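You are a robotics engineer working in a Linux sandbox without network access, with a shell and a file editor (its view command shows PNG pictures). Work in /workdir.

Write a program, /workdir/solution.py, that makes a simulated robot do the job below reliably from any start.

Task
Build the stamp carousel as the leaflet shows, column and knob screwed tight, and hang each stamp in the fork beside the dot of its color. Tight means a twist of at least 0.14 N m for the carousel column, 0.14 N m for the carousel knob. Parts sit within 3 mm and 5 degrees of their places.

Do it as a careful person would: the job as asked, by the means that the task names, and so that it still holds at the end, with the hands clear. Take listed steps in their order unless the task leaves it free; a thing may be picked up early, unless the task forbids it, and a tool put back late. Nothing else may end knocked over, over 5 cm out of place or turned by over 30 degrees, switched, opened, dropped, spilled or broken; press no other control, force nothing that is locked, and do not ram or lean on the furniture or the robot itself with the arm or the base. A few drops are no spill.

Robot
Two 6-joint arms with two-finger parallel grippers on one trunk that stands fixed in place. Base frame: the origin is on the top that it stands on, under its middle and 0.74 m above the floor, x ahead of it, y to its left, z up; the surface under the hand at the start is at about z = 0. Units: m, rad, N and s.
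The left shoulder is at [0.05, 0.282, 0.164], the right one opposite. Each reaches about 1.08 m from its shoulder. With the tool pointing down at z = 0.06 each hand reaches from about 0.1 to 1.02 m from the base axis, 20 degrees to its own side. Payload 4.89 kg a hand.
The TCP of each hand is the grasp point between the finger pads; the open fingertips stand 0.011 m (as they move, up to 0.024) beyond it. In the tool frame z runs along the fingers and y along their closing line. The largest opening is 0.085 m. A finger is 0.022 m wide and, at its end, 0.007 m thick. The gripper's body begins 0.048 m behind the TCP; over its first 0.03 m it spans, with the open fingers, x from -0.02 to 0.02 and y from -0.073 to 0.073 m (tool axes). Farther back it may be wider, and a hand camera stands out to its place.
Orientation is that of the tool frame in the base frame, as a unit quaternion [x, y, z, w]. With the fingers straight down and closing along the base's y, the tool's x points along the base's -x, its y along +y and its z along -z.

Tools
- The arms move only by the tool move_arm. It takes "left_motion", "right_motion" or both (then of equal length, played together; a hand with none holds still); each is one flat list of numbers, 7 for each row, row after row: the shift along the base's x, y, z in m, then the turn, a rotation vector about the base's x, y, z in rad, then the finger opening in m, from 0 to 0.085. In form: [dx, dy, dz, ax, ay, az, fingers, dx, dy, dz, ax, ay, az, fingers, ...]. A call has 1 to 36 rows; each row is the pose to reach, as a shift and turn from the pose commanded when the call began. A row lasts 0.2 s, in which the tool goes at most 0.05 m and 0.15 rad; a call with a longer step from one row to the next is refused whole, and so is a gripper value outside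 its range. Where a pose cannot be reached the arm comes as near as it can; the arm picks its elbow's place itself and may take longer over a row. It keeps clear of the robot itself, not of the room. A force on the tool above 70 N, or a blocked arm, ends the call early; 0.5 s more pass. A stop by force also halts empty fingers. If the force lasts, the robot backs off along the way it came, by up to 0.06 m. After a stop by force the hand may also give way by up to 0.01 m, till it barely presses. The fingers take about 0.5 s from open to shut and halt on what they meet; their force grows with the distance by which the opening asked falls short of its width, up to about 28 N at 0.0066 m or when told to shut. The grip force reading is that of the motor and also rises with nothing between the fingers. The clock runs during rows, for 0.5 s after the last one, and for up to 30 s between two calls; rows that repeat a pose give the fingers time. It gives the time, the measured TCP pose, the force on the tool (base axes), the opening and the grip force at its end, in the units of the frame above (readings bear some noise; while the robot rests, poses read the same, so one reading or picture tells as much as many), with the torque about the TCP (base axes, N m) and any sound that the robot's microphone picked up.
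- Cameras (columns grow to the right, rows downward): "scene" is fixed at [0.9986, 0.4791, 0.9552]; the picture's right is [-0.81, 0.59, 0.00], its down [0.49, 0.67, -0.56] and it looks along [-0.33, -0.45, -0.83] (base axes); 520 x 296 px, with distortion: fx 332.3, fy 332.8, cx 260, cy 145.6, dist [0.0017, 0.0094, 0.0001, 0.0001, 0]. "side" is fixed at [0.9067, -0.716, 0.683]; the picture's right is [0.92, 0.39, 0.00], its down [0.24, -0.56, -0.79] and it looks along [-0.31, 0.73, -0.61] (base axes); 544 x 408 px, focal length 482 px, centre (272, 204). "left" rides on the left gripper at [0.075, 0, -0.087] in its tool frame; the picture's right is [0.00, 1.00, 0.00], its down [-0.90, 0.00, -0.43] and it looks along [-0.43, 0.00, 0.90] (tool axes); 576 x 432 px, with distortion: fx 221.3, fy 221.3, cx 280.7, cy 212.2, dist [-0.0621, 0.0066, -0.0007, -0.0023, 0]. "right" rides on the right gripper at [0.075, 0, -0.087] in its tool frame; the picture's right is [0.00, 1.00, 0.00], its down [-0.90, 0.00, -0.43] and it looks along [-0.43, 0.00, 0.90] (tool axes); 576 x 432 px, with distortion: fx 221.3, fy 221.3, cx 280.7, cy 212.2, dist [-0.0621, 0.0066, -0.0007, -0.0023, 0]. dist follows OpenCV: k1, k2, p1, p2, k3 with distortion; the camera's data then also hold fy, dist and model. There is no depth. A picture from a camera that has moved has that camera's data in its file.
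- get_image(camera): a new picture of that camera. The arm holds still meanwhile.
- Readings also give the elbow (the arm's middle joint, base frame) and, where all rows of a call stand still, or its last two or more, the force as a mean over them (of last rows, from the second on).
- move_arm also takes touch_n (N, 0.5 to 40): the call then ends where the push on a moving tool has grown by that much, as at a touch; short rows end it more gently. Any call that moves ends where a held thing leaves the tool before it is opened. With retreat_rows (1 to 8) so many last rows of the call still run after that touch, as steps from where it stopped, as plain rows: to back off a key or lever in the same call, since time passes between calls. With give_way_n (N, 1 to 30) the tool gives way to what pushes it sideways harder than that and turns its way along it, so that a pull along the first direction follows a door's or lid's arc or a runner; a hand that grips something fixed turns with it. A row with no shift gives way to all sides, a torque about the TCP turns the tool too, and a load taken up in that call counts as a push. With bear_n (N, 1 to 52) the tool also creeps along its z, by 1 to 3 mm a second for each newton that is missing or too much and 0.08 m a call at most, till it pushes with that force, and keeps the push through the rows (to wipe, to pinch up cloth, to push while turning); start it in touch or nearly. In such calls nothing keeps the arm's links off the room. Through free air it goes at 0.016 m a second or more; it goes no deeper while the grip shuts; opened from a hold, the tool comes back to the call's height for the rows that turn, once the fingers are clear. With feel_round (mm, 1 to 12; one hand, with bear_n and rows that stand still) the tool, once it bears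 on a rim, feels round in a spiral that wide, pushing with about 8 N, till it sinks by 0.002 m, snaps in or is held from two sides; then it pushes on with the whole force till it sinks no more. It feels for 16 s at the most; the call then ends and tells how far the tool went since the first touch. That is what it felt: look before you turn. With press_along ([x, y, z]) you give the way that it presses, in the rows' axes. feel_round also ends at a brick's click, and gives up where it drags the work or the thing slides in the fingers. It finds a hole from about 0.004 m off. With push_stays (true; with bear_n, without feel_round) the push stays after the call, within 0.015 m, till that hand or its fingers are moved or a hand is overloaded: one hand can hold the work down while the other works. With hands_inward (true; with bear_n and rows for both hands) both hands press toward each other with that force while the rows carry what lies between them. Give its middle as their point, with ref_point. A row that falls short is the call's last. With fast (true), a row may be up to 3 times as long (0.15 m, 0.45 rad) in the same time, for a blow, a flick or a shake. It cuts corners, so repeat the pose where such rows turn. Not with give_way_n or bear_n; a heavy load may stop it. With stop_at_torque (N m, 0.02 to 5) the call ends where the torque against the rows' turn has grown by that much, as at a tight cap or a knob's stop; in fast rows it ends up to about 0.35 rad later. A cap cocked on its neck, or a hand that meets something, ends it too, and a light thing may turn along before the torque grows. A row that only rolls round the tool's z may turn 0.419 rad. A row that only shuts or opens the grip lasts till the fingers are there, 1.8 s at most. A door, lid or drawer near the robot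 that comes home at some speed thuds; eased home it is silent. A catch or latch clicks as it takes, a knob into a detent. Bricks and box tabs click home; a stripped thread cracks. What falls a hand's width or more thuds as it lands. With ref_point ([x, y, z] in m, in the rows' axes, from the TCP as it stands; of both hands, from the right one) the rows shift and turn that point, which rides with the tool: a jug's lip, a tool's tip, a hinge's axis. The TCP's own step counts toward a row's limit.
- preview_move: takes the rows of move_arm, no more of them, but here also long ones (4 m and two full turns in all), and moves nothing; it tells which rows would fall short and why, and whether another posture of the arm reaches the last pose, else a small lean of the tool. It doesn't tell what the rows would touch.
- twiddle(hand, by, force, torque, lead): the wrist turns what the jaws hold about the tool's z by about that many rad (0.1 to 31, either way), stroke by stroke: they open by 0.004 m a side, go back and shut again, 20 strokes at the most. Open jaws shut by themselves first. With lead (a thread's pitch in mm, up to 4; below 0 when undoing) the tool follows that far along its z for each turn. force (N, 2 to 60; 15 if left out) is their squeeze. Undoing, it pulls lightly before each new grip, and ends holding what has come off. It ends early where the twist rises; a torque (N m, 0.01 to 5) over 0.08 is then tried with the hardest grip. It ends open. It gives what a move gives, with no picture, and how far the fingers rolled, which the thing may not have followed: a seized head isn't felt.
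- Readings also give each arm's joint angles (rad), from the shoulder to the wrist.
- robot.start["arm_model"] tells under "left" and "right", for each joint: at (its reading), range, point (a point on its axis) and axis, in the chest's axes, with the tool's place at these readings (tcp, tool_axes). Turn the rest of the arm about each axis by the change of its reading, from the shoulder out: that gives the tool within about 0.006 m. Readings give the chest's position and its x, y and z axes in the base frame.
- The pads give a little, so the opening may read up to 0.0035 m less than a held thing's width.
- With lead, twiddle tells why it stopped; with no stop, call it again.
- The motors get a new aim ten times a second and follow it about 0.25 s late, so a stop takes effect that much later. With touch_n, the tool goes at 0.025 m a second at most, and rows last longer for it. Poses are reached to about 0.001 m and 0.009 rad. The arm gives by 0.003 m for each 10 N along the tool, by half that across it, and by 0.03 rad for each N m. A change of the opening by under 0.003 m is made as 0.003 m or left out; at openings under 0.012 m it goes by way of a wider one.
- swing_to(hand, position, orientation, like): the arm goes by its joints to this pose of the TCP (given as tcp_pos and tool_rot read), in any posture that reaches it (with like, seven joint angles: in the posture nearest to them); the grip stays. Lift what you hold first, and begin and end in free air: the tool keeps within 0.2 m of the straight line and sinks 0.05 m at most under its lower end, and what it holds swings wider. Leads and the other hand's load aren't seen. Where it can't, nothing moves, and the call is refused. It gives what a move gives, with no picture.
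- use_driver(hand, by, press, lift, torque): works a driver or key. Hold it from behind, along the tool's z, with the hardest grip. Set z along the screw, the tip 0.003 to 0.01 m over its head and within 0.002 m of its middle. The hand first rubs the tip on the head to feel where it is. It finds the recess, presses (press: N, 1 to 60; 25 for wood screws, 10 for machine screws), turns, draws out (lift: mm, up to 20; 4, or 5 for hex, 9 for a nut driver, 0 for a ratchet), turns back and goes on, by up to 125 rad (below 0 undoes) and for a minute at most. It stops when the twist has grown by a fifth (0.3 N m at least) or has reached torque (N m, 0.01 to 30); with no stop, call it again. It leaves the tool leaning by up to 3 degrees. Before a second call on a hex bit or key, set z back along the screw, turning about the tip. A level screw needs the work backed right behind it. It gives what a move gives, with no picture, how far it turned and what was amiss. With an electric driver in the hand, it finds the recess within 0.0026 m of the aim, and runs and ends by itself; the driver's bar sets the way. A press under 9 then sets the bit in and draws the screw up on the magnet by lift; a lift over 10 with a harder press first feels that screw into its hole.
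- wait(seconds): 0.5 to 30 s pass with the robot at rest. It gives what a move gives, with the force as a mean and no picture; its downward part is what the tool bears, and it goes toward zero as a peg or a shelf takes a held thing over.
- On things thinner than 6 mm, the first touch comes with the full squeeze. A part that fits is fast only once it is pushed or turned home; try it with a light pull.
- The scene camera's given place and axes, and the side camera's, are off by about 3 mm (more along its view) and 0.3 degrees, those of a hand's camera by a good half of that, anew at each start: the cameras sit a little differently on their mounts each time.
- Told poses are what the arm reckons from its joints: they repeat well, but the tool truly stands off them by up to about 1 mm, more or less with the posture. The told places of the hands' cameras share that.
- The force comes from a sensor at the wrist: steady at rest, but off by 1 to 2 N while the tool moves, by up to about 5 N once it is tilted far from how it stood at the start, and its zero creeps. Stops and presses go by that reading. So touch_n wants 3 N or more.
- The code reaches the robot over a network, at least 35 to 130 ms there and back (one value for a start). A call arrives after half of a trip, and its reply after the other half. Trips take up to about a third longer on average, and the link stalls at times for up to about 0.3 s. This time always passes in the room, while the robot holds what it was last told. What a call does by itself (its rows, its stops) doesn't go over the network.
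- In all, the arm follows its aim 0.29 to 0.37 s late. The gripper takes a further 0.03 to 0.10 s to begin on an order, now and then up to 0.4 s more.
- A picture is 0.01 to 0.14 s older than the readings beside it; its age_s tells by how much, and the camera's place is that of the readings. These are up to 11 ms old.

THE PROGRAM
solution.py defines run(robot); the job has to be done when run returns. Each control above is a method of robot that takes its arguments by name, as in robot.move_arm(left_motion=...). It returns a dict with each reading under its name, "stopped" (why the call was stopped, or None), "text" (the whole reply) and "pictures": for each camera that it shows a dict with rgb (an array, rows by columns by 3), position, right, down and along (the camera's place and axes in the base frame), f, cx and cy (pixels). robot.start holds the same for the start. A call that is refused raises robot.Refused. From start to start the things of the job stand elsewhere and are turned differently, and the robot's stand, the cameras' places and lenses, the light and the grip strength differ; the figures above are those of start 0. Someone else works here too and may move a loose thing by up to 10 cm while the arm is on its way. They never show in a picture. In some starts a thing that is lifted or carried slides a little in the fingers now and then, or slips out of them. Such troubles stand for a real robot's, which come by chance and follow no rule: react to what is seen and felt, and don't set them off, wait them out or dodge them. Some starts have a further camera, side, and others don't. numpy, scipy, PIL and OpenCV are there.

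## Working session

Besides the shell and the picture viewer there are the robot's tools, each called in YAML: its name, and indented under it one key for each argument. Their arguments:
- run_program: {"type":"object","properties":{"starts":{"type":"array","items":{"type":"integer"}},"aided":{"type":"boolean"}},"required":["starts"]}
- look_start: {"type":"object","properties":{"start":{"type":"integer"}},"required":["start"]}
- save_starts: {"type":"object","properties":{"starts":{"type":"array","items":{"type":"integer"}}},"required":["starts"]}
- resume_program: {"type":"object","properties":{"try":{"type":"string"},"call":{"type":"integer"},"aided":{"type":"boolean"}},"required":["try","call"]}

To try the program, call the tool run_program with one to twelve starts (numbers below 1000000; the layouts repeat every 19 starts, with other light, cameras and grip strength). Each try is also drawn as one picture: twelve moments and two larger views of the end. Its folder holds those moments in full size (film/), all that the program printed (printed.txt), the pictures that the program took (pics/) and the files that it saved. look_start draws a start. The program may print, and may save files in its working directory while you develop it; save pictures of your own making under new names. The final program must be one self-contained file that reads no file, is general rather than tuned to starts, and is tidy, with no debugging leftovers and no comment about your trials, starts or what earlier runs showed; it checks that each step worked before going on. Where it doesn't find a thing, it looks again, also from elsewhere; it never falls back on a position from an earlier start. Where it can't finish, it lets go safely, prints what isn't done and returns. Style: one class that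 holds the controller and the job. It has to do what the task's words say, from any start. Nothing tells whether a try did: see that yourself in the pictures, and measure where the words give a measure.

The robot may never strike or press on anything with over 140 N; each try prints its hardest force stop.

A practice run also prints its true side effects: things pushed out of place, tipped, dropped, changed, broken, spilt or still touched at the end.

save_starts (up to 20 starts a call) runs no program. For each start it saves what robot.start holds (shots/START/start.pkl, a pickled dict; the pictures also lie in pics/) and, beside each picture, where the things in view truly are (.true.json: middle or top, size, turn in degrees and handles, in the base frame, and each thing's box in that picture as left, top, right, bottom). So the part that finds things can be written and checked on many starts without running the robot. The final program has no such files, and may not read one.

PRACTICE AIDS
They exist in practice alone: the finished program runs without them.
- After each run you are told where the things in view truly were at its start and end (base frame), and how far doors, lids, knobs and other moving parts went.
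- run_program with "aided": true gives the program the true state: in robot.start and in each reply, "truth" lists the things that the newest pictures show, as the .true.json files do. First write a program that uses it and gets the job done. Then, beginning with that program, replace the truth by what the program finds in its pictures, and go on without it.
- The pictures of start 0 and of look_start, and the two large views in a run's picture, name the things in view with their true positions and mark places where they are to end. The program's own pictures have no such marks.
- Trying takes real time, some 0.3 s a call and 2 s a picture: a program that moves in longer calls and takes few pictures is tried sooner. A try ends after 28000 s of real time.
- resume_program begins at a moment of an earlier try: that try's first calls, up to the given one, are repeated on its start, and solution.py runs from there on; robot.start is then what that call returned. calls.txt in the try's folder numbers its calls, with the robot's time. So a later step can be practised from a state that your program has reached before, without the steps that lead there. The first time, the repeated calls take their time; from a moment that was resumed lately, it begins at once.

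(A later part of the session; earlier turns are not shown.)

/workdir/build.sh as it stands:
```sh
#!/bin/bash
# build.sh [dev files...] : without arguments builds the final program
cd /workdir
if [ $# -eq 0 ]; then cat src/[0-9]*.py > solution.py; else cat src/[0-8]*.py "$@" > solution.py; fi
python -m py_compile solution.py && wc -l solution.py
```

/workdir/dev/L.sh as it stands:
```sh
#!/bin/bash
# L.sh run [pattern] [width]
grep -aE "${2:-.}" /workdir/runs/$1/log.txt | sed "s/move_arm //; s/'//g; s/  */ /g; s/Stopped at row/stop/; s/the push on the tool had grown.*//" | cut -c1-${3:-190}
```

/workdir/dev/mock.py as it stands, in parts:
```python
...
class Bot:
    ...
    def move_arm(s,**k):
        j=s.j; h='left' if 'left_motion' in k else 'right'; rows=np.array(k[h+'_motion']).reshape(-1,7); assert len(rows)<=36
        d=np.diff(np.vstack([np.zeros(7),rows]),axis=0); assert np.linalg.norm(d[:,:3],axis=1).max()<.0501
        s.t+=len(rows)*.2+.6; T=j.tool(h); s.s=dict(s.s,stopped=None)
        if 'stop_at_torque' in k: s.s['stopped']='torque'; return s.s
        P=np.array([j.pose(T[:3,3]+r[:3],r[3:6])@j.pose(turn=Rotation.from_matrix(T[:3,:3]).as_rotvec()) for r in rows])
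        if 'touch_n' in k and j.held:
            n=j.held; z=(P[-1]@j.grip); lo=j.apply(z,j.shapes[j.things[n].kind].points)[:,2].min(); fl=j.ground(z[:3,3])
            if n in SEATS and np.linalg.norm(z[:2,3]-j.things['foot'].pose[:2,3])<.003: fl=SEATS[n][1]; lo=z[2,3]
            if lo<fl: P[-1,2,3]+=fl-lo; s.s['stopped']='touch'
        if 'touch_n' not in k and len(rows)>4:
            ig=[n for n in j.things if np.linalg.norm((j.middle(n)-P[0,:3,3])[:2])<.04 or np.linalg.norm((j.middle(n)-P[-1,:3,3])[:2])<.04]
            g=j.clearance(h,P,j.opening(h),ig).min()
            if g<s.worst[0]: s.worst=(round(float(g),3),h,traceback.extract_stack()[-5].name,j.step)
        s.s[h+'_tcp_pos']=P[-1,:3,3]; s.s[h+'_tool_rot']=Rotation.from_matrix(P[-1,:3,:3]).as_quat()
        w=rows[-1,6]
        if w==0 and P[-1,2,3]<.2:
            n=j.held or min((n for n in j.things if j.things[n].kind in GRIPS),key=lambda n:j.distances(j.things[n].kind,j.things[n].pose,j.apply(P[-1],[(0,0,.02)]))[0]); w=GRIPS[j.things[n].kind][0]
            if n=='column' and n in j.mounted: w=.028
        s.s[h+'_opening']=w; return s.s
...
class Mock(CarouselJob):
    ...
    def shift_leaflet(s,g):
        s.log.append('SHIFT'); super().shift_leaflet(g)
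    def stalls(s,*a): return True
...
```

```bash
cd /workdir/dev && sed -i 's/if w==0 and P\[-1,2,3\]<.2:/if w==0 and (j.held or P[-1,2,3]<.2):/' mock.py && sed -i "s/s.log.append('SHIFT'); super().shift_leaflet(g)/s.log.append('SHIFT'); super().shift_leaflet(g); s.log.append(str([(h,s.stances(h,s.tool(h)).round(2),s.clearance(h,s.tool(h),.03).round(3)) for h in HANDS if h not in s.parked]))/" mock.py && timeout 500 python mock.py 14 2>&1 | cut -c1-500 | tail
```

```text
The carousel is built and all stamps hang in their forks.
14 Pl 7 Pr 7 4 Pl 4 Pl col:r col:r45 col:r whe:r kno:r-30 Pl kno:r Pl Pr red:l-30 red:l Pl yel:r45 yel:r Pr whi:l SHIFT [('left', array([ 0.16,  0.13,  0.32,  1.31,  0.37, -0.57]), np.float64(0.038))] pur:l Pl blu:r gre:r Pr ora:l bla:l Pl | worst (0.005, 'left', 'hang', 'red') t=1494 cpu=27
```

```bash
cd /workdir && ./build.sh dev/hooks.py
```

```text
1621 solution.py
```

run_program:
  starts: [90,79,92,89,78,84,82,77,81,83]
  aided: true

```text
start 90: the program ran to its end; ended at 2148 s after 697 calls; force stops 0; side effects: none; picture: runs/021_start90/film.png
truly, at the start (base frame, m): carousel foot middle [0.486, 0.041, 0.016], turned -31.0 degrees; carousel wheel middle [0.515, -0.235, 0.012], turned 107.0 degrees; paid stamp middle [0.57, 0.36, 0.038], turned -68.0 degrees; copy stamp middle [0.646, -0.312, 0.038], turned 75.0 degrees; draft stamp middle [0.63, 0.393, 0.038], turned -88.0 degrees; posted stamp middle [0.654, -0.167, 0.038], turned 102.0 degrees; entered stamp middle [0.565, 0.225, 0.038], turned 84.0 degrees; overdue stamp middle [0.645, 0.225, 0.038], turned 100.0 degrees; filed stamp middle [0.591, 0.473, 0.034], turned 43.0 degrees; void stamp middle [0.645, 0.3, 0.038], turned 92.0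 degrees; carousel column middle [0.508, 0.321, 0.014], turned -48.0 degrees; carousel knob middle [0.428, 0.456, 0.01], turned -130.0 degrees; wheel tray middle [0.55, -0.236, 0.006], turned 87.0 degrees; stamp tray middle [0.55, 0.3, 0.007], turned 90.0 degrees; carousel leaflet middle [0.233, 0.128, 0.133], turned 102.0 degrees
truly, at the end (base frame, m): carousel foot middle [0.485, 0.042, 0.016], turned -32.0 degrees; carousel wheel middle [0.484, 0.042, 0.098], turned 85.0 degrees; paid stamp middle [0.55, 0.037, 0.087], turned 85.0 degrees; copy stamp middle [0.646, -0.312, 0.038], turned 75.0 degrees; draft stamp middle [0.63, 0.393, 0.038], turned -88.0 degrees; posted stamp middle [0.653, -0.167, 0.038], turned 102.0 degrees; entered stamp middle [0.565, 0.225, 0.038], turned 84.0 degrees; overdue stamp middle [0.645, 0.225, 0.038], turned 100.0 degrees; filed stamp middle [0.591, 0.473, 0.034], turned 43.0 degrees; void stamp middle [0.645, 0.3, 0.038], turned 92.0 degrees; carousel column middle [0.485, 0.042, 0.068], turned -115.0 degrees; carousel knob middle [0.485, 0.042, 0.117], turned -150.0 degrees
Setback: the fingers met something on their way to the yellow stamp.
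Setback: the fingers met something on their way to the yellow stamp.
Setback: the fingers met something on their way to the yellow stamp.
Setback: the right hand was held up on its way.
Setback: the right hand was held up on its way.
Setback: the fingers met something on their way to the yellow stamp.
Setback: the fingers met something on their way to the yellow stamp.
Not done: hanging the yellow stamp, hanging the white stamp, hanging the purple stamp, hanging the blue stamp, hanging the green stamp, hanging the orange stamp, hanging the black stamp, the last check.

start 79: the program ran to its end; ended at 1490 s after 564 calls; force stops 0; side effects: none; picture: runs/021_start79/film.png
truly, at the start (base frame, m): carousel foot middle [0.519, 0.061, 0.016], turned -179.0 degrees; carousel wheel middle [0.514, -0.21, 0.012], turned 114.0 degrees; paid stamp middle [0.565, 0.3, 0.038], turned 97.0 degrees; copy stamp middle [0.654, -0.27, 0.038], turned 82.0 degrees; draft stamp middle [0.643, 0.348, 0.038], turned -18.0 degrees; posted stamp middle [0.644, -0.126, 0.038], turned 109.0 degrees; entered stamp middle [0.565, 0.225, 0.038], turned 84.0 degrees; overdue stamp middle [0.645, 0.225, 0.038], turned 100.0 degrees; filed stamp middle [0.477, 0.468, 0.034], turned 115.0 degrees; void stamp middle [0.621, 0.292, 0.038], turned -17.0 degrees; carousel column middle [0.452, 0.318, 0.017], turned -171.0 degrees; carousel knob middle [0.498, 0.376, 0.014], turned -135.0 degrees; stamp tray middle [0.55, 0.3, 0.007], turned 90.0 degrees; wheel tray middle [0.549, -0.207, 0.006], turned 94.0 degrees; carousel leaflet middle [0.192, 0.058, 0.133], turned 85.0 degrees
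truly, at the end (base frame, m): carousel foot middle [0.516, 0.06, 0.016], turned 174.0 degrees; carousel wheel middle [0.515, 0.059, 0.098], turned 137.0 degrees; paid stamp middle [0.561, 0.107, 0.087], turned 137.0 degrees; copy stamp middle [0.514, 0.126, 0.087], turned -178.0 degrees; draft stamp middle [0.467, 0.105, 0.087], turned -133.0 degrees; posted stamp middle [0.449, 0.057, 0.087], turned -88.0 degrees; entered stamp middle [0.469, 0.011, 0.087], turned -43.0 degrees; overdue stamp middle [0.517, -0.007, 0.087], turned 2.0 degrees; filed stamp middle [0.565, 0.013, 0.087], turned 47.0 degrees; void stamp middle [0.582, 0.062, 0.087], turned 92.0 degrees; carousel column middle [0.516, 0.06, 0.068], turned -38.0 degrees; carousel knob middle [0.516, 0.06, 0.117], turned -117.0 degrees; stamp tray middle [0.55, 0.3, 0.007], turned 90.0 degrees
The carousel is built and all stamps hang in their forks.

start 92: the program ran to its end; ended at 1619 s after 631 calls; force stops 0; side effects: none; picture: runs/021_start92/film.png
truly, at the start (base frame, m): carousel foot middle [0.508, 0.049, 0.016], turned -43.0 degrees; carousel wheel middle [0.522, -0.237, 0.012], turned 100.0 degrees; paid stamp middle [0.535, 0.336, 0.038], turned 168.0 degrees; copy stamp middle [0.642, -0.33, 0.038], turned 68.0 degrees; draft stamp middle [0.614, 0.4, 0.038], turned 17.0 degrees; posted stamp middle [0.668, -0.187, 0.038], turned 95.0 degrees; entered stamp middle [0.579, 0.254, 0.038], turned 95.0 degrees; overdue stamp middle [0.658, 0.27, 0.038], turned 111.0 degrees; filed stamp middle [0.531, 0.413, 0.038], turned -92.0 degrees; void stamp middle [0.643, 0.343, 0.038], turned 103.0 degrees; carousel column middle [0.444, 0.324, 0.017], turned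 -143.0 degrees; carousel knob middle [0.462, 0.384, 0.014], turned 101.0 degrees; stamp tray middle [0.55, 0.325, 0.007], turned 101.0 degrees; wheel tray middle [0.556, -0.243, 0.006], turned 80.0 degrees; carousel leaflet middle [0.206, 0.114, 0.133], turned 89.0 degrees
truly, at the end (base frame, m): carousel foot middle [0.509, 0.05, 0.016], turned -46.0 degrees; carousel wheel middle [0.509, 0.05, 0.098], turned 87.0 degrees; paid stamp middle [0.576, 0.046, 0.087], turned 87.0 degrees; copy stamp middle [0.559, 0.094, 0.087], turned 132.0 degrees; draft stamp middle [0.513, 0.116, 0.087], turned 176.0 degrees; posted stamp middle [0.465, 0.1, 0.087], turned -139.0 degrees; entered stamp middle [0.442, 0.054, 0.087], turned -94.0 degrees; overdue stamp middle [0.46, 0.005, 0.087], turned -48.0 degrees; filed stamp middle [0.505, -0.017, 0.087], turned -4.0 degrees; void stamp middle [0.554, 0.0, 0.087], turned 42.0 degrees; carousel column middle [0.509, 0.05, 0.068], turned 110.0 degrees; carousel knob middle [0.509, 0.05, 0.117], turned 96.0 degrees; stamp tray middle [0.55, 0.325, 0.007], turned 101.0 degrees
The carousel is built and all stamps hang in their forks.

start 89: the program ran to its end; ended at 690 s after 251 calls; force stops 0; side effects: none; picture: runs/021_start89/film.png
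truly, at the start (base frame, m): carousel foot middle [0.374, -0.038, 0.016], turned 25.0 degrees; carousel wheel middle [0.567, -0.196, 0.012], turned 163.0 degrees; paid stamp middle [0.244, 0.204, 0.038], turned 121.0 degrees; copy stamp middle [0.704, -0.13, 0.038], turned 131.0 degrees; draft stamp middle [0.262, 0.297, 0.038], turned 139.0 degrees; posted stamp middle [0.587, -0.043, 0.038], turned 158.0 degrees; entered stamp middle [0.311, 0.134, 0.038], turned 129.0 degrees; overdue stamp middle [0.368, 0.191, 0.038], turned 145.0 degrees; filed stamp middle [0.13, 0.295, 0.034], turned 137.0 degrees; void stamp middle [0.315, 0.244, 0.038], turned 137.0 degrees; carousel column middle [0.176, 0.138, 0.014], turned -94.0 degrees; carousel knob middle [0.064, 0.218, 0.01], turned -93.0 degrees; wheel tray middle [0.588, -0.168, 0.006], turned 143.0 degrees; carousel leaflet middle [0.176, -0.235, 0.133], turned 145.0 degrees; stamp tray middle [0.247, 0.177, 0.007], turned 135.0 degrees
truly, at the end (base frame, m): carousel foot middle [0.373, -0.035, 0.016], turned 23.0 degrees; carousel wheel middle [0.373, -0.034, 0.098], turned 180.0 degrees; paid stamp middle [0.244, 0.204, 0.038], turned 121.0 degrees; copy stamp middle [0.704, -0.13, 0.038], turned 131.0 degrees; draft stamp middle [0.262, 0.297, 0.038], turned 139.0 degrees; posted stamp middle [0.587, -0.043, 0.038], turned 158.0 degrees; entered stamp middle [0.311, 0.134, 0.038], turned 129.0 degrees; overdue stamp middle [0.368, 0.191, 0.038], turned 145.0 degrees; filed stamp middle [0.13, 0.295, 0.034], turned 137.0 degrees; void stamp middle [0.315, 0.244, 0.038], turned 137.0 degrees; carousel column middle [0.373, -0.035, 0.068], turned 41.0 degrees; carousel knob middle [0.064, 0.218,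 0.01], turned -93.0 degrees; carousel leaflet middle [0.177, -0.232, 0.133], turned 144.0 degrees
Setback: row 1 steps farther than a row can; nothing moved.
Setback: row 1 steps farther than a row can; nothing moved.
Setback: row 1 steps farther than a row can; nothing moved.
Setback: row 1 steps farther than a row can; nothing moved.
Setback: row 1 steps farther than a row can; nothing moved.
Setback: row 1 steps farther than a row can; nothing moved.
Setback: row 1 steps farther than a row can; nothing moved.
Not done: mounting the knob, hanging the red stamp, hanging the yellow stamp, hanging the white stamp, hanging the purple stamp, hanging the blue stamp, hanging the green stamp, hanging the orange stamp, hanging the black stamp, the last check.

start 78: the program ran to its end; ended at 1190 s after 436 calls; force stops 0; side effects: none; picture: runs/021_start78/film.png
truly, at the start (base frame, m): carousel foot middle [0.478, 0.022, 0.016], turned 19.0 degrees; carousel wheel middle [0.439, -0.246, 0.012], turned 122.0 degrees; paid stamp middle [0.515, 0.255, 0.038], turned 101.0 degrees; copy stamp middle [0.586, -0.288, 0.038], turned 90.0 degrees; draft stamp middle [0.59, 0.423, 0.034], turned 8.0 degrees; posted stamp middle [0.557, -0.146, 0.038], turned 117.0 degrees; entered stamp middle [0.52, 0.18, 0.038], turned 88.0 degrees; overdue stamp middle [0.599, 0.186, 0.038], turned 104.0 degrees; filed stamp middle [0.47, 0.287, 0.038], turned -89.0 degrees; void stamp middle [0.594, 0.261, 0.038], turned 96.0 degrees; carousel column middle [0.425, 0.249, 0.052], turned 94.0 degrees; carousel knob middle [0.427, 0.347, 0.014], turned -144.0 degrees; stamp tray middle [0.5, 0.254, 0.007], turned 94.0 degrees; wheel tray middle [0.474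, -0.239, 0.006], turned 102.0 degrees
truly, at the end (base frame, m): carousel foot middle [0.473, 0.022, 0.016], turned 12.0 degrees; carousel wheel middle [0.473, 0.022, 0.098], turned 136.0 degrees; paid stamp middle [0.519, 0.07, 0.087], turned 136.0 degrees; copy stamp middle [0.471, 0.088, 0.087], turned -179.0 degrees; draft stamp middle [0.424, 0.069, 0.087], turned -134.0 degrees; posted stamp middle [0.405, 0.021, 0.087], turned -90.0 degrees; entered stamp middle [0.426, -0.027, 0.087], turned -44.0 degrees; overdue stamp middle [0.474, -0.043, 0.087], turned 1.0 degrees; filed stamp middle [0.522, -0.024, 0.087], turned 47.0 degrees; void stamp middle [0.539, 0.023, 0.087], turned 92.0 degrees; carousel column middle [0.473, 0.022, 0.068], turned 87.0 degrees; carousel knob middle [0.473, 0.022, 0.117], turned -138.0 degrees; wheel tray middle [0.474, -0.239, 0.006], turned 102.0 degrees
The carousel is built and all stamps hang in their forks.

start 84: the program ran to its end; ended at 1250 s after 459 calls; force stops 0; side effects: none; picture: runs/021_start84/film.png
truly, at the start (base frame, m): carousel foot middle [0.498, 0.046, 0.016], turned 59.0 degrees; carousel wheel middle [0.502, -0.239, 0.012], turned 110.0 degrees; paid stamp middle [0.584, 0.305, 0.038], turned -179.0 degrees; copy stamp middle [0.637, -0.309, 0.038], turned 78.0 degrees; draft stamp middle [0.639, 0.463, 0.034], turned -115.0 degrees; posted stamp middle [0.637, -0.164, 0.038], turned 105.0 degrees; entered stamp middle [0.558, 0.218, 0.038], turned 83.0 degrees; overdue stamp middle [0.638, 0.217, 0.038], turned 99.0 degrees; filed stamp middle [0.548, 0.465, 0.034], turned -131.0 degrees; void stamp middle [0.64, 0.292, 0.038], turned 91.0 degrees;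 carousel column middle [0.47, 0.295, 0.052], turned 89.0 degrees; carousel knob middle [0.514, 0.344, 0.014], turned 5.0 degrees; wheel tray middle [0.537, -0.239, 0.006], turned 90.0 degrees; stamp tray middle [0.545, 0.294, 0.007], turned 89.0 degrees
truly, at the end (base frame, m): carousel foot middle [0.496, 0.049, 0.016], turned 37.0 degrees; carousel wheel middle [0.496, 0.049, 0.098], turned 93.0 degrees; paid stamp middle [0.563, 0.053, 0.087], turned 96.0 degrees; copy stamp middle [0.539, 0.099, 0.087], turned 139.0 degrees; draft stamp middle [0.492, 0.116, 0.087], turned -176.0 degrees; posted stamp middle [0.446, 0.093, 0.087], turned -131.0 degrees; entered stamp middle [0.428, 0.045, 0.087], turned -87.0 degrees; overdue stamp middle [0.451, -0.001, 0.087], turned -42.0 degrees; filed stamp middle [0.499, -0.018, 0.087], turned 3.0 degrees; void stamp middle [0.545, 0.005, 0.087], turned 49.0 degrees; carousel column middle [0.496, 0.049, 0.068], turned 72.0 degrees; carousel knob middle [0.496, 0.049, 0.117], turned 22.0 degrees
The carousel is built and all stamps hang in their forks.

start 82: the program ran to its end; ended at 1309 s after 489 calls; force stops 0; side effects: none; picture: runs/021_start82/film.png
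truly, at the start (base frame, m): carousel foot middle [0.502, 0.06, 0.016], turned -119.0 degrees; carousel wheel middle [0.503, -0.237, 0.012], turned 131.0 degrees; paid stamp middle [0.545, 0.288, 0.038], turned 117.0 degrees; copy stamp middle [0.654, -0.255, 0.038], turned 99.0 degrees; draft stamp middle [0.645, 0.375, 0.038], turned 94.0 degrees; posted stamp middle [0.603, -0.119, 0.038], turned 126.0 degrees; entered stamp middle [0.565, 0.225, 0.038], turned 84.0 degrees; overdue stamp middle [0.645, 0.225, 0.038], turned 100.0 degrees; filed stamp middle [0.534, 0.466, 0.034], turned 96.0 degrees; void stamp middle [0.649, 0.288, 0.038], turned -95.0 degrees; carousel column middle [0.487, 0.294, 0.014], turned 105.0 degrees; carousel knob middle [0.455, 0.402, 0.014], turned 159.0 degrees; wheel tray middle [0.536, -0.225, 0.006], turned 111.0 degrees; stamp tray middle [0.55, 0.3, 0.007], turned 90.0 degrees
truly, at the end (base frame, m): carousel foot middle [0.5, 0.061, 0.016], turned -120.0 degrees; carousel wheel middle [0.5, 0.061, 0.098], turned 136.0 degrees; paid stamp middle [0.547, 0.109, 0.087], turned 135.0 degrees; copy stamp middle [0.499, 0.127, 0.087], turned -178.0 degrees; draft stamp middle [0.452, 0.107, 0.087], turned -134.0 degrees; posted stamp middle [0.434, 0.061, 0.087], turned -89.0 degrees; entered stamp middle [0.453, 0.013, 0.087], turned -44.0 degrees; overdue stamp middle [0.501, -0.005, 0.087], turned 1.0 degrees; filed stamp middle [0.548, 0.015, 0.087], turned 46.0 degrees; void stamp middle [0.566, 0.062, 0.087], turned 90.0 degrees; carousel column middle [0.5, 0.061, 0.068], turned -160.0 degrees; carousel knob middle [0.5, 0.061, 0.117], turned 148.0 degrees; stamp tray middle [0.55, 0.3, 0.007], turned 90.0 degrees
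The carousel is built and all stamps hang in their forks.

start 77: the program ran to its end; ended at 1323 s after 497 calls; force stops 0; side effects: none; picture: runs/021_start77/film.png
truly, at the start (base frame, m): carousel foot middle [0.469, 0.036, 0.016], turned 50.0 degrees; carousel wheel middle [0.517, -0.206, 0.012], turned 111.0 degrees; paid stamp middle [0.56, 0.303, 0.038], turned 100.0 degrees; copy stamp middle [0.653, -0.275, 0.038], turned 79.0 degrees; draft stamp middle [0.637, 0.382, 0.038], turned 97.0 degrees; posted stamp middle [0.652, -0.13, 0.038], turned 106.0 degrees; entered stamp middle [0.564, 0.228, 0.038], turned 87.0 degrees; overdue stamp middle [0.644, 0.232, 0.038], turned 103.0 degrees; filed stamp middle [0.588, 0.382, 0.038], turned 122.0 degrees; void stamp middle [0.625, 0.299, 0.038], turned -76.0 degrees; carousel column middle [0.456, 0.273, 0.014], turned -71.0 degrees; carousel knob middle [0.501, 0.366, 0.014], turned -65.0 degrees; stamp tray middle [0.545, 0.303, 0.007], turned 93.0 degrees; wheel tray middle [0.552, -0.206, 0.006], turned 91.0 degrees; carousel leaflet middle [0.21, -0.036, 0.133], turned 102.0 degrees
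truly, at the end (base frame, m): carousel foot middle [0.467, 0.037, 0.016], turned 48.0 degrees; carousel wheel middle [0.467, 0.037, 0.098], turned 91.0 degrees; paid stamp middle [0.534, 0.038, 0.087], turned 91.0 degrees; copy stamp middle [0.513, 0.085, 0.087], turned 136.0 degrees; draft stamp middle [0.465, 0.104, 0.087], turned -179.0 degrees; posted stamp middle [0.419, 0.083, 0.087], turned -134.0 degrees; entered stamp middle [0.4, 0.035, 0.087], turned -90.0 degrees; overdue stamp middle [0.421, -0.011, 0.087], turned -44.0 degrees; filed stamp middle [0.468, -0.029, 0.087], turned 1.0 degrees; void stamp middle [0.516, -0.009, 0.087], turned 45.0 degrees; carousel column middle [0.467, 0.037, 0.068], turned -23.0 degrees; carousel knob middle [0.467, 0.037, 0.117], turned -62.0 degrees
Setback: the carousel doesn't stand still.
The carousel is built and all stamps hang in their forks.

start 81: the program ran to its end; ended at 1225 s after 451 calls; force stops 0; side effects: none; picture: runs/021_start81/film.png
truly, at the start (base frame, m): carousel foot middle [0.542, 0.064, 0.016], turned -86.0 degrees; carousel wheel middle [0.506, -0.192, 0.012], turned 88.0 degrees; paid stamp middle [0.557, 0.29, 0.038], turned 94.0 degrees; copy stamp middle [0.605, -0.307, 0.038], turned 56.0 degrees; draft stamp middle [0.593, 0.37, 0.038], turned -7.0 degrees; posted stamp middle [0.659, -0.173, 0.038], turned 83.0 degrees; entered stamp middle [0.553, 0.215, 0.038], turned 81.0 degrees; overdue stamp middle [0.633, 0.211, 0.038], turned 97.0 degrees; filed stamp middle [0.529, 0.453, 0.034], turned 147.0 degrees; void stamp middle [0.625, 0.307, 0.038], turned 171.0 degrees; carousel column middle [0.502, 0.321, 0.014], turned 38.0 degrees; carousel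 knob middle [0.446, 0.461, 0.01], turned 165.0 degrees; wheel tray middle [0.538, -0.205, 0.006], turned 68.0 degrees; stamp tray middle [0.542, 0.291, 0.007], turned 87.0 degrees; carousel leaflet middle [0.21, 0.031, 0.133], turned 87.0 degrees
truly, at the end (base frame, m): carousel foot middle [0.54, 0.064, 0.016], turned -88.0 degrees; carousel wheel middle [0.54, 0.065, 0.098], turned 91.0 degrees; paid stamp middle [0.607, 0.066, 0.087], turned 91.0 degrees; copy stamp middle [0.587, 0.113, 0.087], turned 136.0 degrees; draft stamp middle [0.539, 0.132, 0.087], turned -179.0 degrees; posted stamp middle [0.492, 0.111, 0.087], turned -134.0 degrees; entered stamp middle [0.473, 0.064, 0.087], turned -89.0 degrees; overdue stamp middle [0.493, 0.017, 0.087], turned -44.0 degrees; filed stamp middle [0.541, -0.001, 0.087], turned 1.0 degrees; void stamp middle [0.588, 0.019, 0.087], turned 46.0 degrees; carousel column middle [0.54, 0.064, 0.068], turned -15.0 degrees; carousel knob middle [0.54, 0.064, 0.117], turned 172.0 degrees
The carousel is built and all stamps hang in their forks.

start 83: the program ran to its end; ended at 1450 s after 529 calls; force stops 0; side effects: none; picture: runs/021_start83/film.png
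truly, at the start (base frame, m): carousel foot middle [0.544, 0.02, 0.016], turned -91.0 degrees; carousel wheel middle [0.473, -0.188, 0.012], turned 109.0 degrees; paid stamp middle [0.571, 0.29, 0.038], turned 98.0 degrees; copy stamp middle [0.607, -0.26, 0.038], turned 77.0 degrees; draft stamp middle [0.466, 0.466, 0.034], turned 158.0 degrees; posted stamp middle [0.61, -0.115, 0.038], turned 104.0 degrees; entered stamp middle [0.572, 0.215, 0.038], turned 85.0 degrees; overdue stamp middle [0.652, 0.217, 0.038], turned 101.0 degrees; filed stamp middle [0.569, 0.365, 0.038], turned 82.0 degrees; void stamp middle [0.617, 0.295, 0.038], turned 102.0 degrees; carousel column middle [0.506, 0.273, 0.014], turned -69.0 degrees; carousel knob middle [0.519, 0.377, 0.014], turned -17.0 degrees; stamp tray middle [0.556, 0.29, 0.007], turned 91.0 degrees; wheel tray middle [0.508, -0.188, 0.006], turned 89.0 degrees; carousel leaflet middle [0.214, 0.047, 0.133], turned 94.0 degrees
truly, at the end (base frame, m): carousel foot middle [0.539, 0.022, 0.016], turned -102.0 degrees; carousel wheel middle [0.539, 0.022, 0.098], turned 90.0 degrees; paid stamp middle [0.606, 0.023, 0.087], turned 91.0 degrees; copy stamp middle [0.586, 0.069, 0.087], turned 135.0 degrees; draft stamp middle [0.539, 0.088, 0.087], turned 180.0 degrees; posted stamp middle [0.492, 0.068, 0.087], turned -135.0 degrees; entered stamp middle [0.472, 0.021, 0.087], turned -90.0 degrees; overdue stamp middle [0.492, -0.026, 0.087], turned -46.0 degrees; filed stamp middle [0.539, -0.045, 0.087], turned 0.0 degrees; void stamp middle [0.587, -0.025, 0.087], turned 45.0 degrees; carousel column middle [0.539, 0.022, 0.068], turned -94.0 degrees; carousel knob middle [0.539, 0.022, 0.117], turned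 -22.0 degrees; stamp tray middle [0.556, 0.29, 0.007], turned 91.0 degrees
The carousel is built and all stamps hang in their forks.
```

```bash
cd /workdir; dev/L.sh 021_start90 . 200 | awk '/STEP hang yellow/,0' | head -42; echo; dev/L.sh 021_start89 . 200 | awk '/STEP mount knob/,0' | head -24
```

```text
[289 918] STEP hang yellow
[297 939] track yellow True 2 0.76 mv2.3 yellow d=(-0.6,-1.8,z-0.0) yaw-179.1 tilt0.0/0
[303 947] track yellow True 2 0.74 mv0.2 yellow d=(-0.5,-2.0,z-0.0) yaw0.6 tilt0.0/0
[318 1002] track yellow True 4 0.76 mv0.1 yellow d=(-0.4,-2.0,z0.0) yaw0.4 tilt0.0/0
[336 1060] track yellow True 6 0.74 mv0.0 yellow d=(-0.4,-2.0,z-0.0) yaw0.4 tilt0.0/0
[336 1060] take right yellow [ 47. -30.] room 0.0101
[342 1078] r {touch_n: 5} z=0.1093 F [1.2 0.2 0.7] Mz 0.04 w 0.0381 | right 
[342 1078] SETBACK RuntimeError(the fingers met something on their way to the yellow stamp)
[342 1078] recover
[350 1100] track wheel True 2 0.72 mv0.1 wheel d=(0.6,0.3,z0.0) yaw0.6 tilt0.3/0
[350 1100] STEP hang yellow
[357 1118] track yellow True 2 0.77 mv0.4 yellow d=(-0.5,-1.9,z0.0) yaw0.3 tilt0.0/0
[363 1127] track yellow True 2 0.76 mv0.1 yellow d=(-0.5,-2.0,z-0.0) yaw0.2 tilt0.0/0
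[378 1182] track yellow True 4 0.77 mv0.2 yellow d=(-0.3,-2.1,z-0.0) yaw0.2 tilt0.0/0
[396 1240] track yellow True 6 0.75 mv0.2 yellow d=(-0.5,-2.1,z-0.0) yaw0.2 tilt0.0/0
[396 1240] take right yellow [ 47. -30.] room 0.0102
[402 1257] r {touch_n: 5} z=0.1101 F [1.1 0. 0.1] Mz 0.04 w 0.0383 | right 
[402 1257] SETBACK RuntimeError(the fingers met something on their way to the yellow stamp)
[402 1257] recover
[410 1280] track wheel True 2 0.74 mv0.2 wheel d=(0.8,0.2,z0.0) yaw0.6 tilt0.6/0
[410 1280] STEP hang yellow
[417 1298] track yellow True 2 0.77 mv0.3 yellow d=(-0.5,-2.0,z0.0) yaw0.3 tilt0.0/0
[423 1306] track yellow True 2 0.77 mv0.1 yellow d=(-0.5,-2.0,z0.0) yaw0.6 tilt0.0/0
[438 1361] track yellow True 4 0.75 mv0.2 yellow d=(-0.4,-2.0,z-0.0) yaw0.5 tilt0.0/0
[456 1420] track yellow True 6 0.74 mv0.1 yellow d=(-0.4,-2.0,z-0.0) yaw0.4 tilt0.0/0
[456 1420] take right yellow [ 47. -30.] room 0.0101
[462 1436] r {touch_n: 5} z=0.1068 F [0.9 0.3 0.6] Mz 0.03 w 0.0383 | right 
[462 1436] SETBACK RuntimeError(the fingers met something on their way to the yellow stamp)
[462 1436] recover
[466 1452] MOVED leaflet [0.235, 0.13, 0.133] -> [0.239, 0.131, 0.133] yaw 102.0 101.0 tilt 0
[470 1459] track wheel True 2 0.73 mv0.1 wheel d=(0.7,0.3,z0.0) yaw0.6 tilt0.7/0
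[470 1459] STEP hang yellow
[477 1477] track yellow True 2 0.76 mv0.3 yellow d=(-0.4,-2.0,z-0.0) yaw0.8 tilt0.0/0
[483 1486] track yellow True 2 0.76 mv0.1 yellow d=(-0.5,-2.0,z-0.0) yaw0.4 tilt0.0/0
[498 1540] track yellow True 4 0.78 mv0.2 yellow d=(-0.4,-2.2,z-0.0) yaw0.1 tilt0.0/0
[516 1599] track yellow True 6 0.73 mv0.2 yellow d=(-0.4,-2.0,z-0.0) yaw0.2 tilt0.0/0
[516 1599] take right yellow [ 47. -30.] room 0.01
[519 1610] SETBACK RuntimeError(the right hand was held up on its way)
[519 1610] recover
[526 1631] track wheel True 2 0.73 mv0.0 wheel d=(0.7,0.3,z0.0) yaw0.6 tilt0.8/0
[526 1631] STEP hang yellow
[533 1648] track yellow True 2 0.76 mv0.1 yellow d=(-0.5,-2.0,z0.0) yaw0.3 tilt0.0/0

[156 456] STEP mount knob
[161 467] l {} z=0.1579 F [ 0.6 -1.1 0.2] Mz -0.03 w 0.0852 | left hand out of reach, approached as far as the arm can: row 17 (row 17: the arm would meet the robots body; short by 0.001 m and 0.087 r
[161 467] SETBACK Refused(row 1 steps farther than a row can; nothing moved)
[161 467] recover
[169 486] track wheel True 2 0.83 mv2.4 wheel d=(1.9,-0.4,z0.0) yaw-0.3 tilt0.0/0
[169 486] STEP mount knob
[173 501] l {} z=0.1580 F [ 1.3 -0.6 0.4] Mz -0.02 w 0.0852 | left hand out of reach, approached as far as the arm can: row 17 (row 17: the arm would meet the robots body; short by 0.001 m and 0.087 r
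[173 501] SETBACK Refused(row 1 steps farther than a row can; nothing moved)
[173 501] recover
[181 521] track wheel True 2 0.84 mv0.1 wheel d=(1.9,-0.5,z0.0) yaw-0.3 tilt0.0/0
[181 521] STEP mount knob
[187 537] l {} z=0.1638 F [ 1.4 -0.6 0.6] Mz 0.0 w 0.0852 | left hand out of reach, approached as far as the arm can: row 8 (row 8: the arm would meet the robots body; short by 0.001 m and 0.087 rad) 
[187 537] SETBACK Refused(row 1 steps farther than a row can; nothing moved)
[187 537] recover
[195 557] track wheel True 2 0.85 mv0.1 wheel d=(2.1,-0.5,z0.0) yaw-0.3 tilt0.1/0
[195 557] STEP mount knob
[201 574] l {} z=0.1628 F [ 0.6 -0.5 0.1] Mz 0.02 w 0.0852 | left hand out of reach, approached as far as the arm can: row 8 (row 8: the arm would meet the robots body; short by 0.001 m and 0.052 rad)
[201 574] SETBACK Refused(row 1 steps farther than a row can; nothing moved)
[201 574] recover
[209 594] track wheel True 2 0.85 mv0.2 wheel d=(2.0,-0.4,z0.0) yaw-0.2 tilt0.0/0
[209 594] STEP mount knob
[213 608] l {} z=0.1578 F [ 1.3 -1.4 0.7] Mz -0.05 w 0.0852 | left hand out of reach, approached as far as the arm can: row 17 (row 17: the arm would meet the robots body; short by 0.001 m and 0.087 r
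[213 608] SETBACK Refused(row 1 steps farther than a row can; nothing moved)
[213 608] recover
```

```bash
cd /workdir && for s in 79 92 78 84 82 77 81 83; do echo == $s; dev/L.sh 021_start$s 'SETBACK|AMISS|SLID|MOVED|LOST|COLOUR|seek|make_room|shift_l|stalls|thread False|feel_round' 150; done
```

```text
== 79
[136 432] stalls True 0.23 turned 24.6 open Mz 0.03 [(foot, 175.0), (column, -39.0), (knob, -135.0)]
[139 436] stalls True 0.21000000000000002 turned 0.2 open Mz 0.02 [(foot, 174.0), (column, -40.0), (knob, -135.0)]
[159 485] r {bear_n: 8, feel_round: 4} z=0.1201 F [0.4 0.3 2.5] Mz 0.06 w 0.026 | right 
[200 722] stalls True 0.23 turned 2.6 open Mz 0.02 [(foot, 174.0), (column, -37.0), (knob, -116.0)]
[203 726] stalls True 0.21000000000000002 turned 0.6 open Mz 0.02 [(foot, 174.0), (column, -38.0), (knob, -117.0)]
[454 1261] COLOUR green True 0.85 0.8
== 92
[136 423] stalls True 0.23 turned 20.2 open Mz 0.1 [(foot, -44.0), (column, 116.0), (knob, 101.0)]
[139 427] stalls True 0.21000000000000002 turned 2.4 open Mz 0.08 [(foot, -44.0), (column, 114.0), (knob, 101.0)]
[217 738] stalls True 0.23 turned 7.9 open Mz -0.02 [(foot, -46.0), (column, 110.0), (knob, 98.0)]
[220 742] stalls True 0.21000000000000002 turned 0.6 open Mz -0.03 [(foot, -46.0), (column, 110.0), (knob, 97.0)]
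[504 1355] COLOUR orange True 0.92 0.6
== 78
[95 318] stalls True 0.23 turned 13.9 open Mz -0.03 [(foot, 17.0), (column, 88.0), (knob, -144.0)]
[98 322] stalls True 0.21000000000000002 turned 0.2 open Mz -0.03 [(foot, 15.0), (column, 86.0), (knob, -144.0)]
[159 609] stalls True 0.23 turned 3.4 open Mz 0.01 [(foot, 12.0), (column, 88.0), (knob, -137.0)]
[162 613] stalls True 0.21000000000000002 turned 0.9 open Mz -0.01 [(foot, 12.0), (column, 87.0), (knob, -138.0)]
[322 956] COLOUR green True 0.92 0.82
== 84
[96 320] stalls True 0.23 turned 16.0 open Mz 0.11 [(foot, 54.0), (column, 85.0), (knob, 5.0)]
[99 327] stalls False 0.21000000000000002 turned 16.2 open Mz 0.06 [(foot, 43.0), (column, 74.0), (knob, 5.0)]
[106 344] stalls True 0.23 turned 4.0 open Mz 0.09 [(foot, 40.0), (column, 71.0), (knob, 5.0)]
[109 348] stalls True 0.21000000000000002 turned 0.4 open Mz 0.09 [(foot, 39.0), (column, 70.0), (knob, 5.0)]
[153 464] l {bear_n: 8, feel_round: 4} z=0.1393 F [-1.7 1.1 0.5] Mz -0.01 w 0.0296 | left 
[171 643] stalls True 0.23 turned 1.6 open Mz 0.01 [(foot, 37.0), (column, 73.0), (knob, 24.0)]
[174 648] stalls True 0.21000000000000002 turned 0.6 open Mz 0.0 [(foot, 37.0), (column, 72.0), (knob, 22.0)]
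[267 838] AMISS white out 0.3 side 0.6 up -0.5 yaw 4.5 tilt 1.0 TRUE out 1.1 side 1.7 z 0.087 yaw 5.0 tilt 0
== 82
[139 424] stalls True 0.23 turned 4.0 open Mz -0.08 [(foot, -120.0), (column, -157.0), (knob, 159.0)]
[142 428] stalls True 0.21000000000000002 turned 4.4 open Mz -0.03 [(foot, -120.0), (column, -161.0), (knob, 159.0)]
[174 516] MOVED knob [0.455, 0.402, 0.014] -> [0.471, 0.374, 0.014] yaw 159.0 158.0 tilt 0
[175 518] MOVED knob [0.471, 0.374, 0.014] -> [0.493, 0.326, 0.014] yaw 158.0 142.0 tilt 0
[218 744] stalls True 0.23 turned 4.5 open Mz 0.0 [(foot, -120.0), (column, -160.0), (knob, 149.0)]
[221 748] stalls True 0.21000000000000002 turned 0.5 open Mz 0.01 [(foot, -120.0), (column, -160.0), (knob, 148.0)]
[379 1080] COLOUR green True 0.91 0.74
== 77
[116 377] stalls True 0.23 turned 9.2 open Mz 0.0 [(foot, 48.0), (column, -18.0), (knob, -65.0)]
[119 382] stalls True 0.21000000000000002 turned 5.0 open Mz -0.06 [(foot, 48.0), (column, -22.0), (knob, -65.0)]
[140 436] r {bear_n: 8, feel_round: 4} z=0.1205 F [0.4 0.2 0.6] Mz -0.01 w 0.0259 | right 
[179 660] stalls True 0.23 turned 6.9 open Mz 0.03 [(foot, 48.0), (column, -22.0), (knob, -61.0)]
[182 664] stalls True 0.21000000000000002 turned 0.3 open Mz 0.02 [(foot, 48.0), (column, -23.0), (knob, -62.0)]
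[306 925] SETBACK RuntimeError("the carousel doesnt stand still")
[463 1260] SLID black [-0.9 -1. 34.9] -> [ 1. 0.7 35.7] tilt 1 open 0.024
== 81
[15 26] MOVED leaflet [0.21, 0.031, 0.133] -> [0.215, 0.033, 0.133] yaw 87.0 85.0 tilt 0
[116 368] stalls True 0.23 turned 14.0 open Mz 0.09 [(foot, -87.0), (column, -13.0), (knob, 165.0)]
[119 373] stalls True 0.21000000000000002 turned 3.9 open Mz 0.04 [(foot, -87.0), (column, -17.0), (knob, 165.0)]
[140 426] r {bear_n: 8, feel_round: 4} z=0.1196 F [-0.3 -0.6 0. ] Mz 0.0 w 0.0258 | right 
[181 656] stalls True 0.23 turned 2.9 open Mz -0.01 [(foot, -88.0), (column, -15.0), (knob, 174.0)]
[184 660] stalls True 0.21000000000000002 turned 0.8 open Mz -0.01 [(foot, -88.0), (column, -15.0), (knob, 172.0)]
== 83
[117 391] stalls False 0.23 turned 36.1 open Mz 0.09 [(foot, -96.0), (column, -87.0), (knob, -17.0)]
[124 414] stalls False 0.23 turned 35.8 open Mz 0.07 [(foot, -99.0), (column, -92.0), (knob, -17.0)]
[131 432] stalls True 0.2 turned 0.3 open Mz 0.01 [(foot, -100.0), (column, -93.0), (knob, -17.0)]
[134 436] stalls True 0.18000000000000002 turned -0.1 open Mz -0.02 [(foot, -101.0), (column, -94.0), (knob, -17.0)]
[143 460] MOVED wheel [0.473, -0.188, 0.012] -> [0.497, -0.169, 0.012] yaw 109.0 109.0 tilt 0
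[163 500] SLID wheel [-2.2 -0.1 21.5] -> [-1.6 -0. 26.5] tilt 0 open 0.0259
[208 755] stalls True 0.23 turned 16.5 open Mz 0.02 [(foot, -102.0), (column, -94.0), (knob, -22.0)]
[211 759] stalls True 0.21000000000000002 turned 0.2 open Mz 0.0 [(foot, -102.0), (column, -94.0), (knob, -22.0)]
[259 854] COLOUR yellow True 0.32 0.31
[293 924] COLOUR yellow True 0.43 0.35
```

```bash
cd /workdir && grep -a "out of reach" runs/021_start*/log.txt | cut -c1-520 | awk 'NR<=2 || !/start89/' | head -8; grep -a "r {'touch_n': 5}" runs/021_start90/log.txt | head -1 | cut -c1-400; dev/L.sh 021_start90 . 200 | awk '/\[516/,/\[526/' | head -5; sed -n 12,17p runs/021_start81/calls.txt; dev/L.sh 021_start89 'MOVED'
```

```text
runs/021_start83/log.txt:[101 244]     move_arm l {'bear_n': 3} z=0.0860 F [1.3 5.8 1. ] Mz 0.05 w 0.0155 | left hand out of reach, approached as far as the arm can: row 20 (row 20: joint 6 at its end (1 is at the shoulder); short by 0.0 m and 0.017 rad) left 
runs/021_start89/log.txt:[161 467]     move_arm l {} z=0.1579 F [ 0.6 -1.1  0.2] Mz -0.03 w 0.0852 | left hand out of reach, approached as far as the arm can: row 17 (row 17: the arm would meet the robot's body; short by 0.001 m and 0.087 rad) left 
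runs/021_start90/log.txt:[102 248]     move_arm l {'bear_n': 3} z=0.0858 F [-0.9 -0.7  3.3] Mz 0.03 w 0.0159 | left hand out of reach, approached as far as the arm can: row 20 (row 20: joint 6 at its end (1 is at the shoulder); short by 0.0 m and 0.017 rad) left 
[342 1078]     move_arm r {'touch_n': 5} z=0.1093 F [1.2 0.2 0.7] Mz 0.04 w 0.0381 | right 
[516 1599] track yellow True 6 0.73 mv0.2 yellow d=(-0.4,-2.0,z-0.0) yaw0.2 tilt0.0/0
[516 1599] take right yellow [ 47. -30.] room 0.01
[519 1610] SETBACK RuntimeError(the right hand was held up on its way)
[519 1610] recover
[526 1631] track wheel True 2 0.73 mv0.0 wheel d=(0.7,0.3,z0.0) yaw0.6 tilt0.8/0
12 15.2 s move_arm
13 15.2 s get_image
14 21.6 s move_arm
15 26.1 s move_arm
16 26.1 s get_image
17 30.7 s move_arm
```

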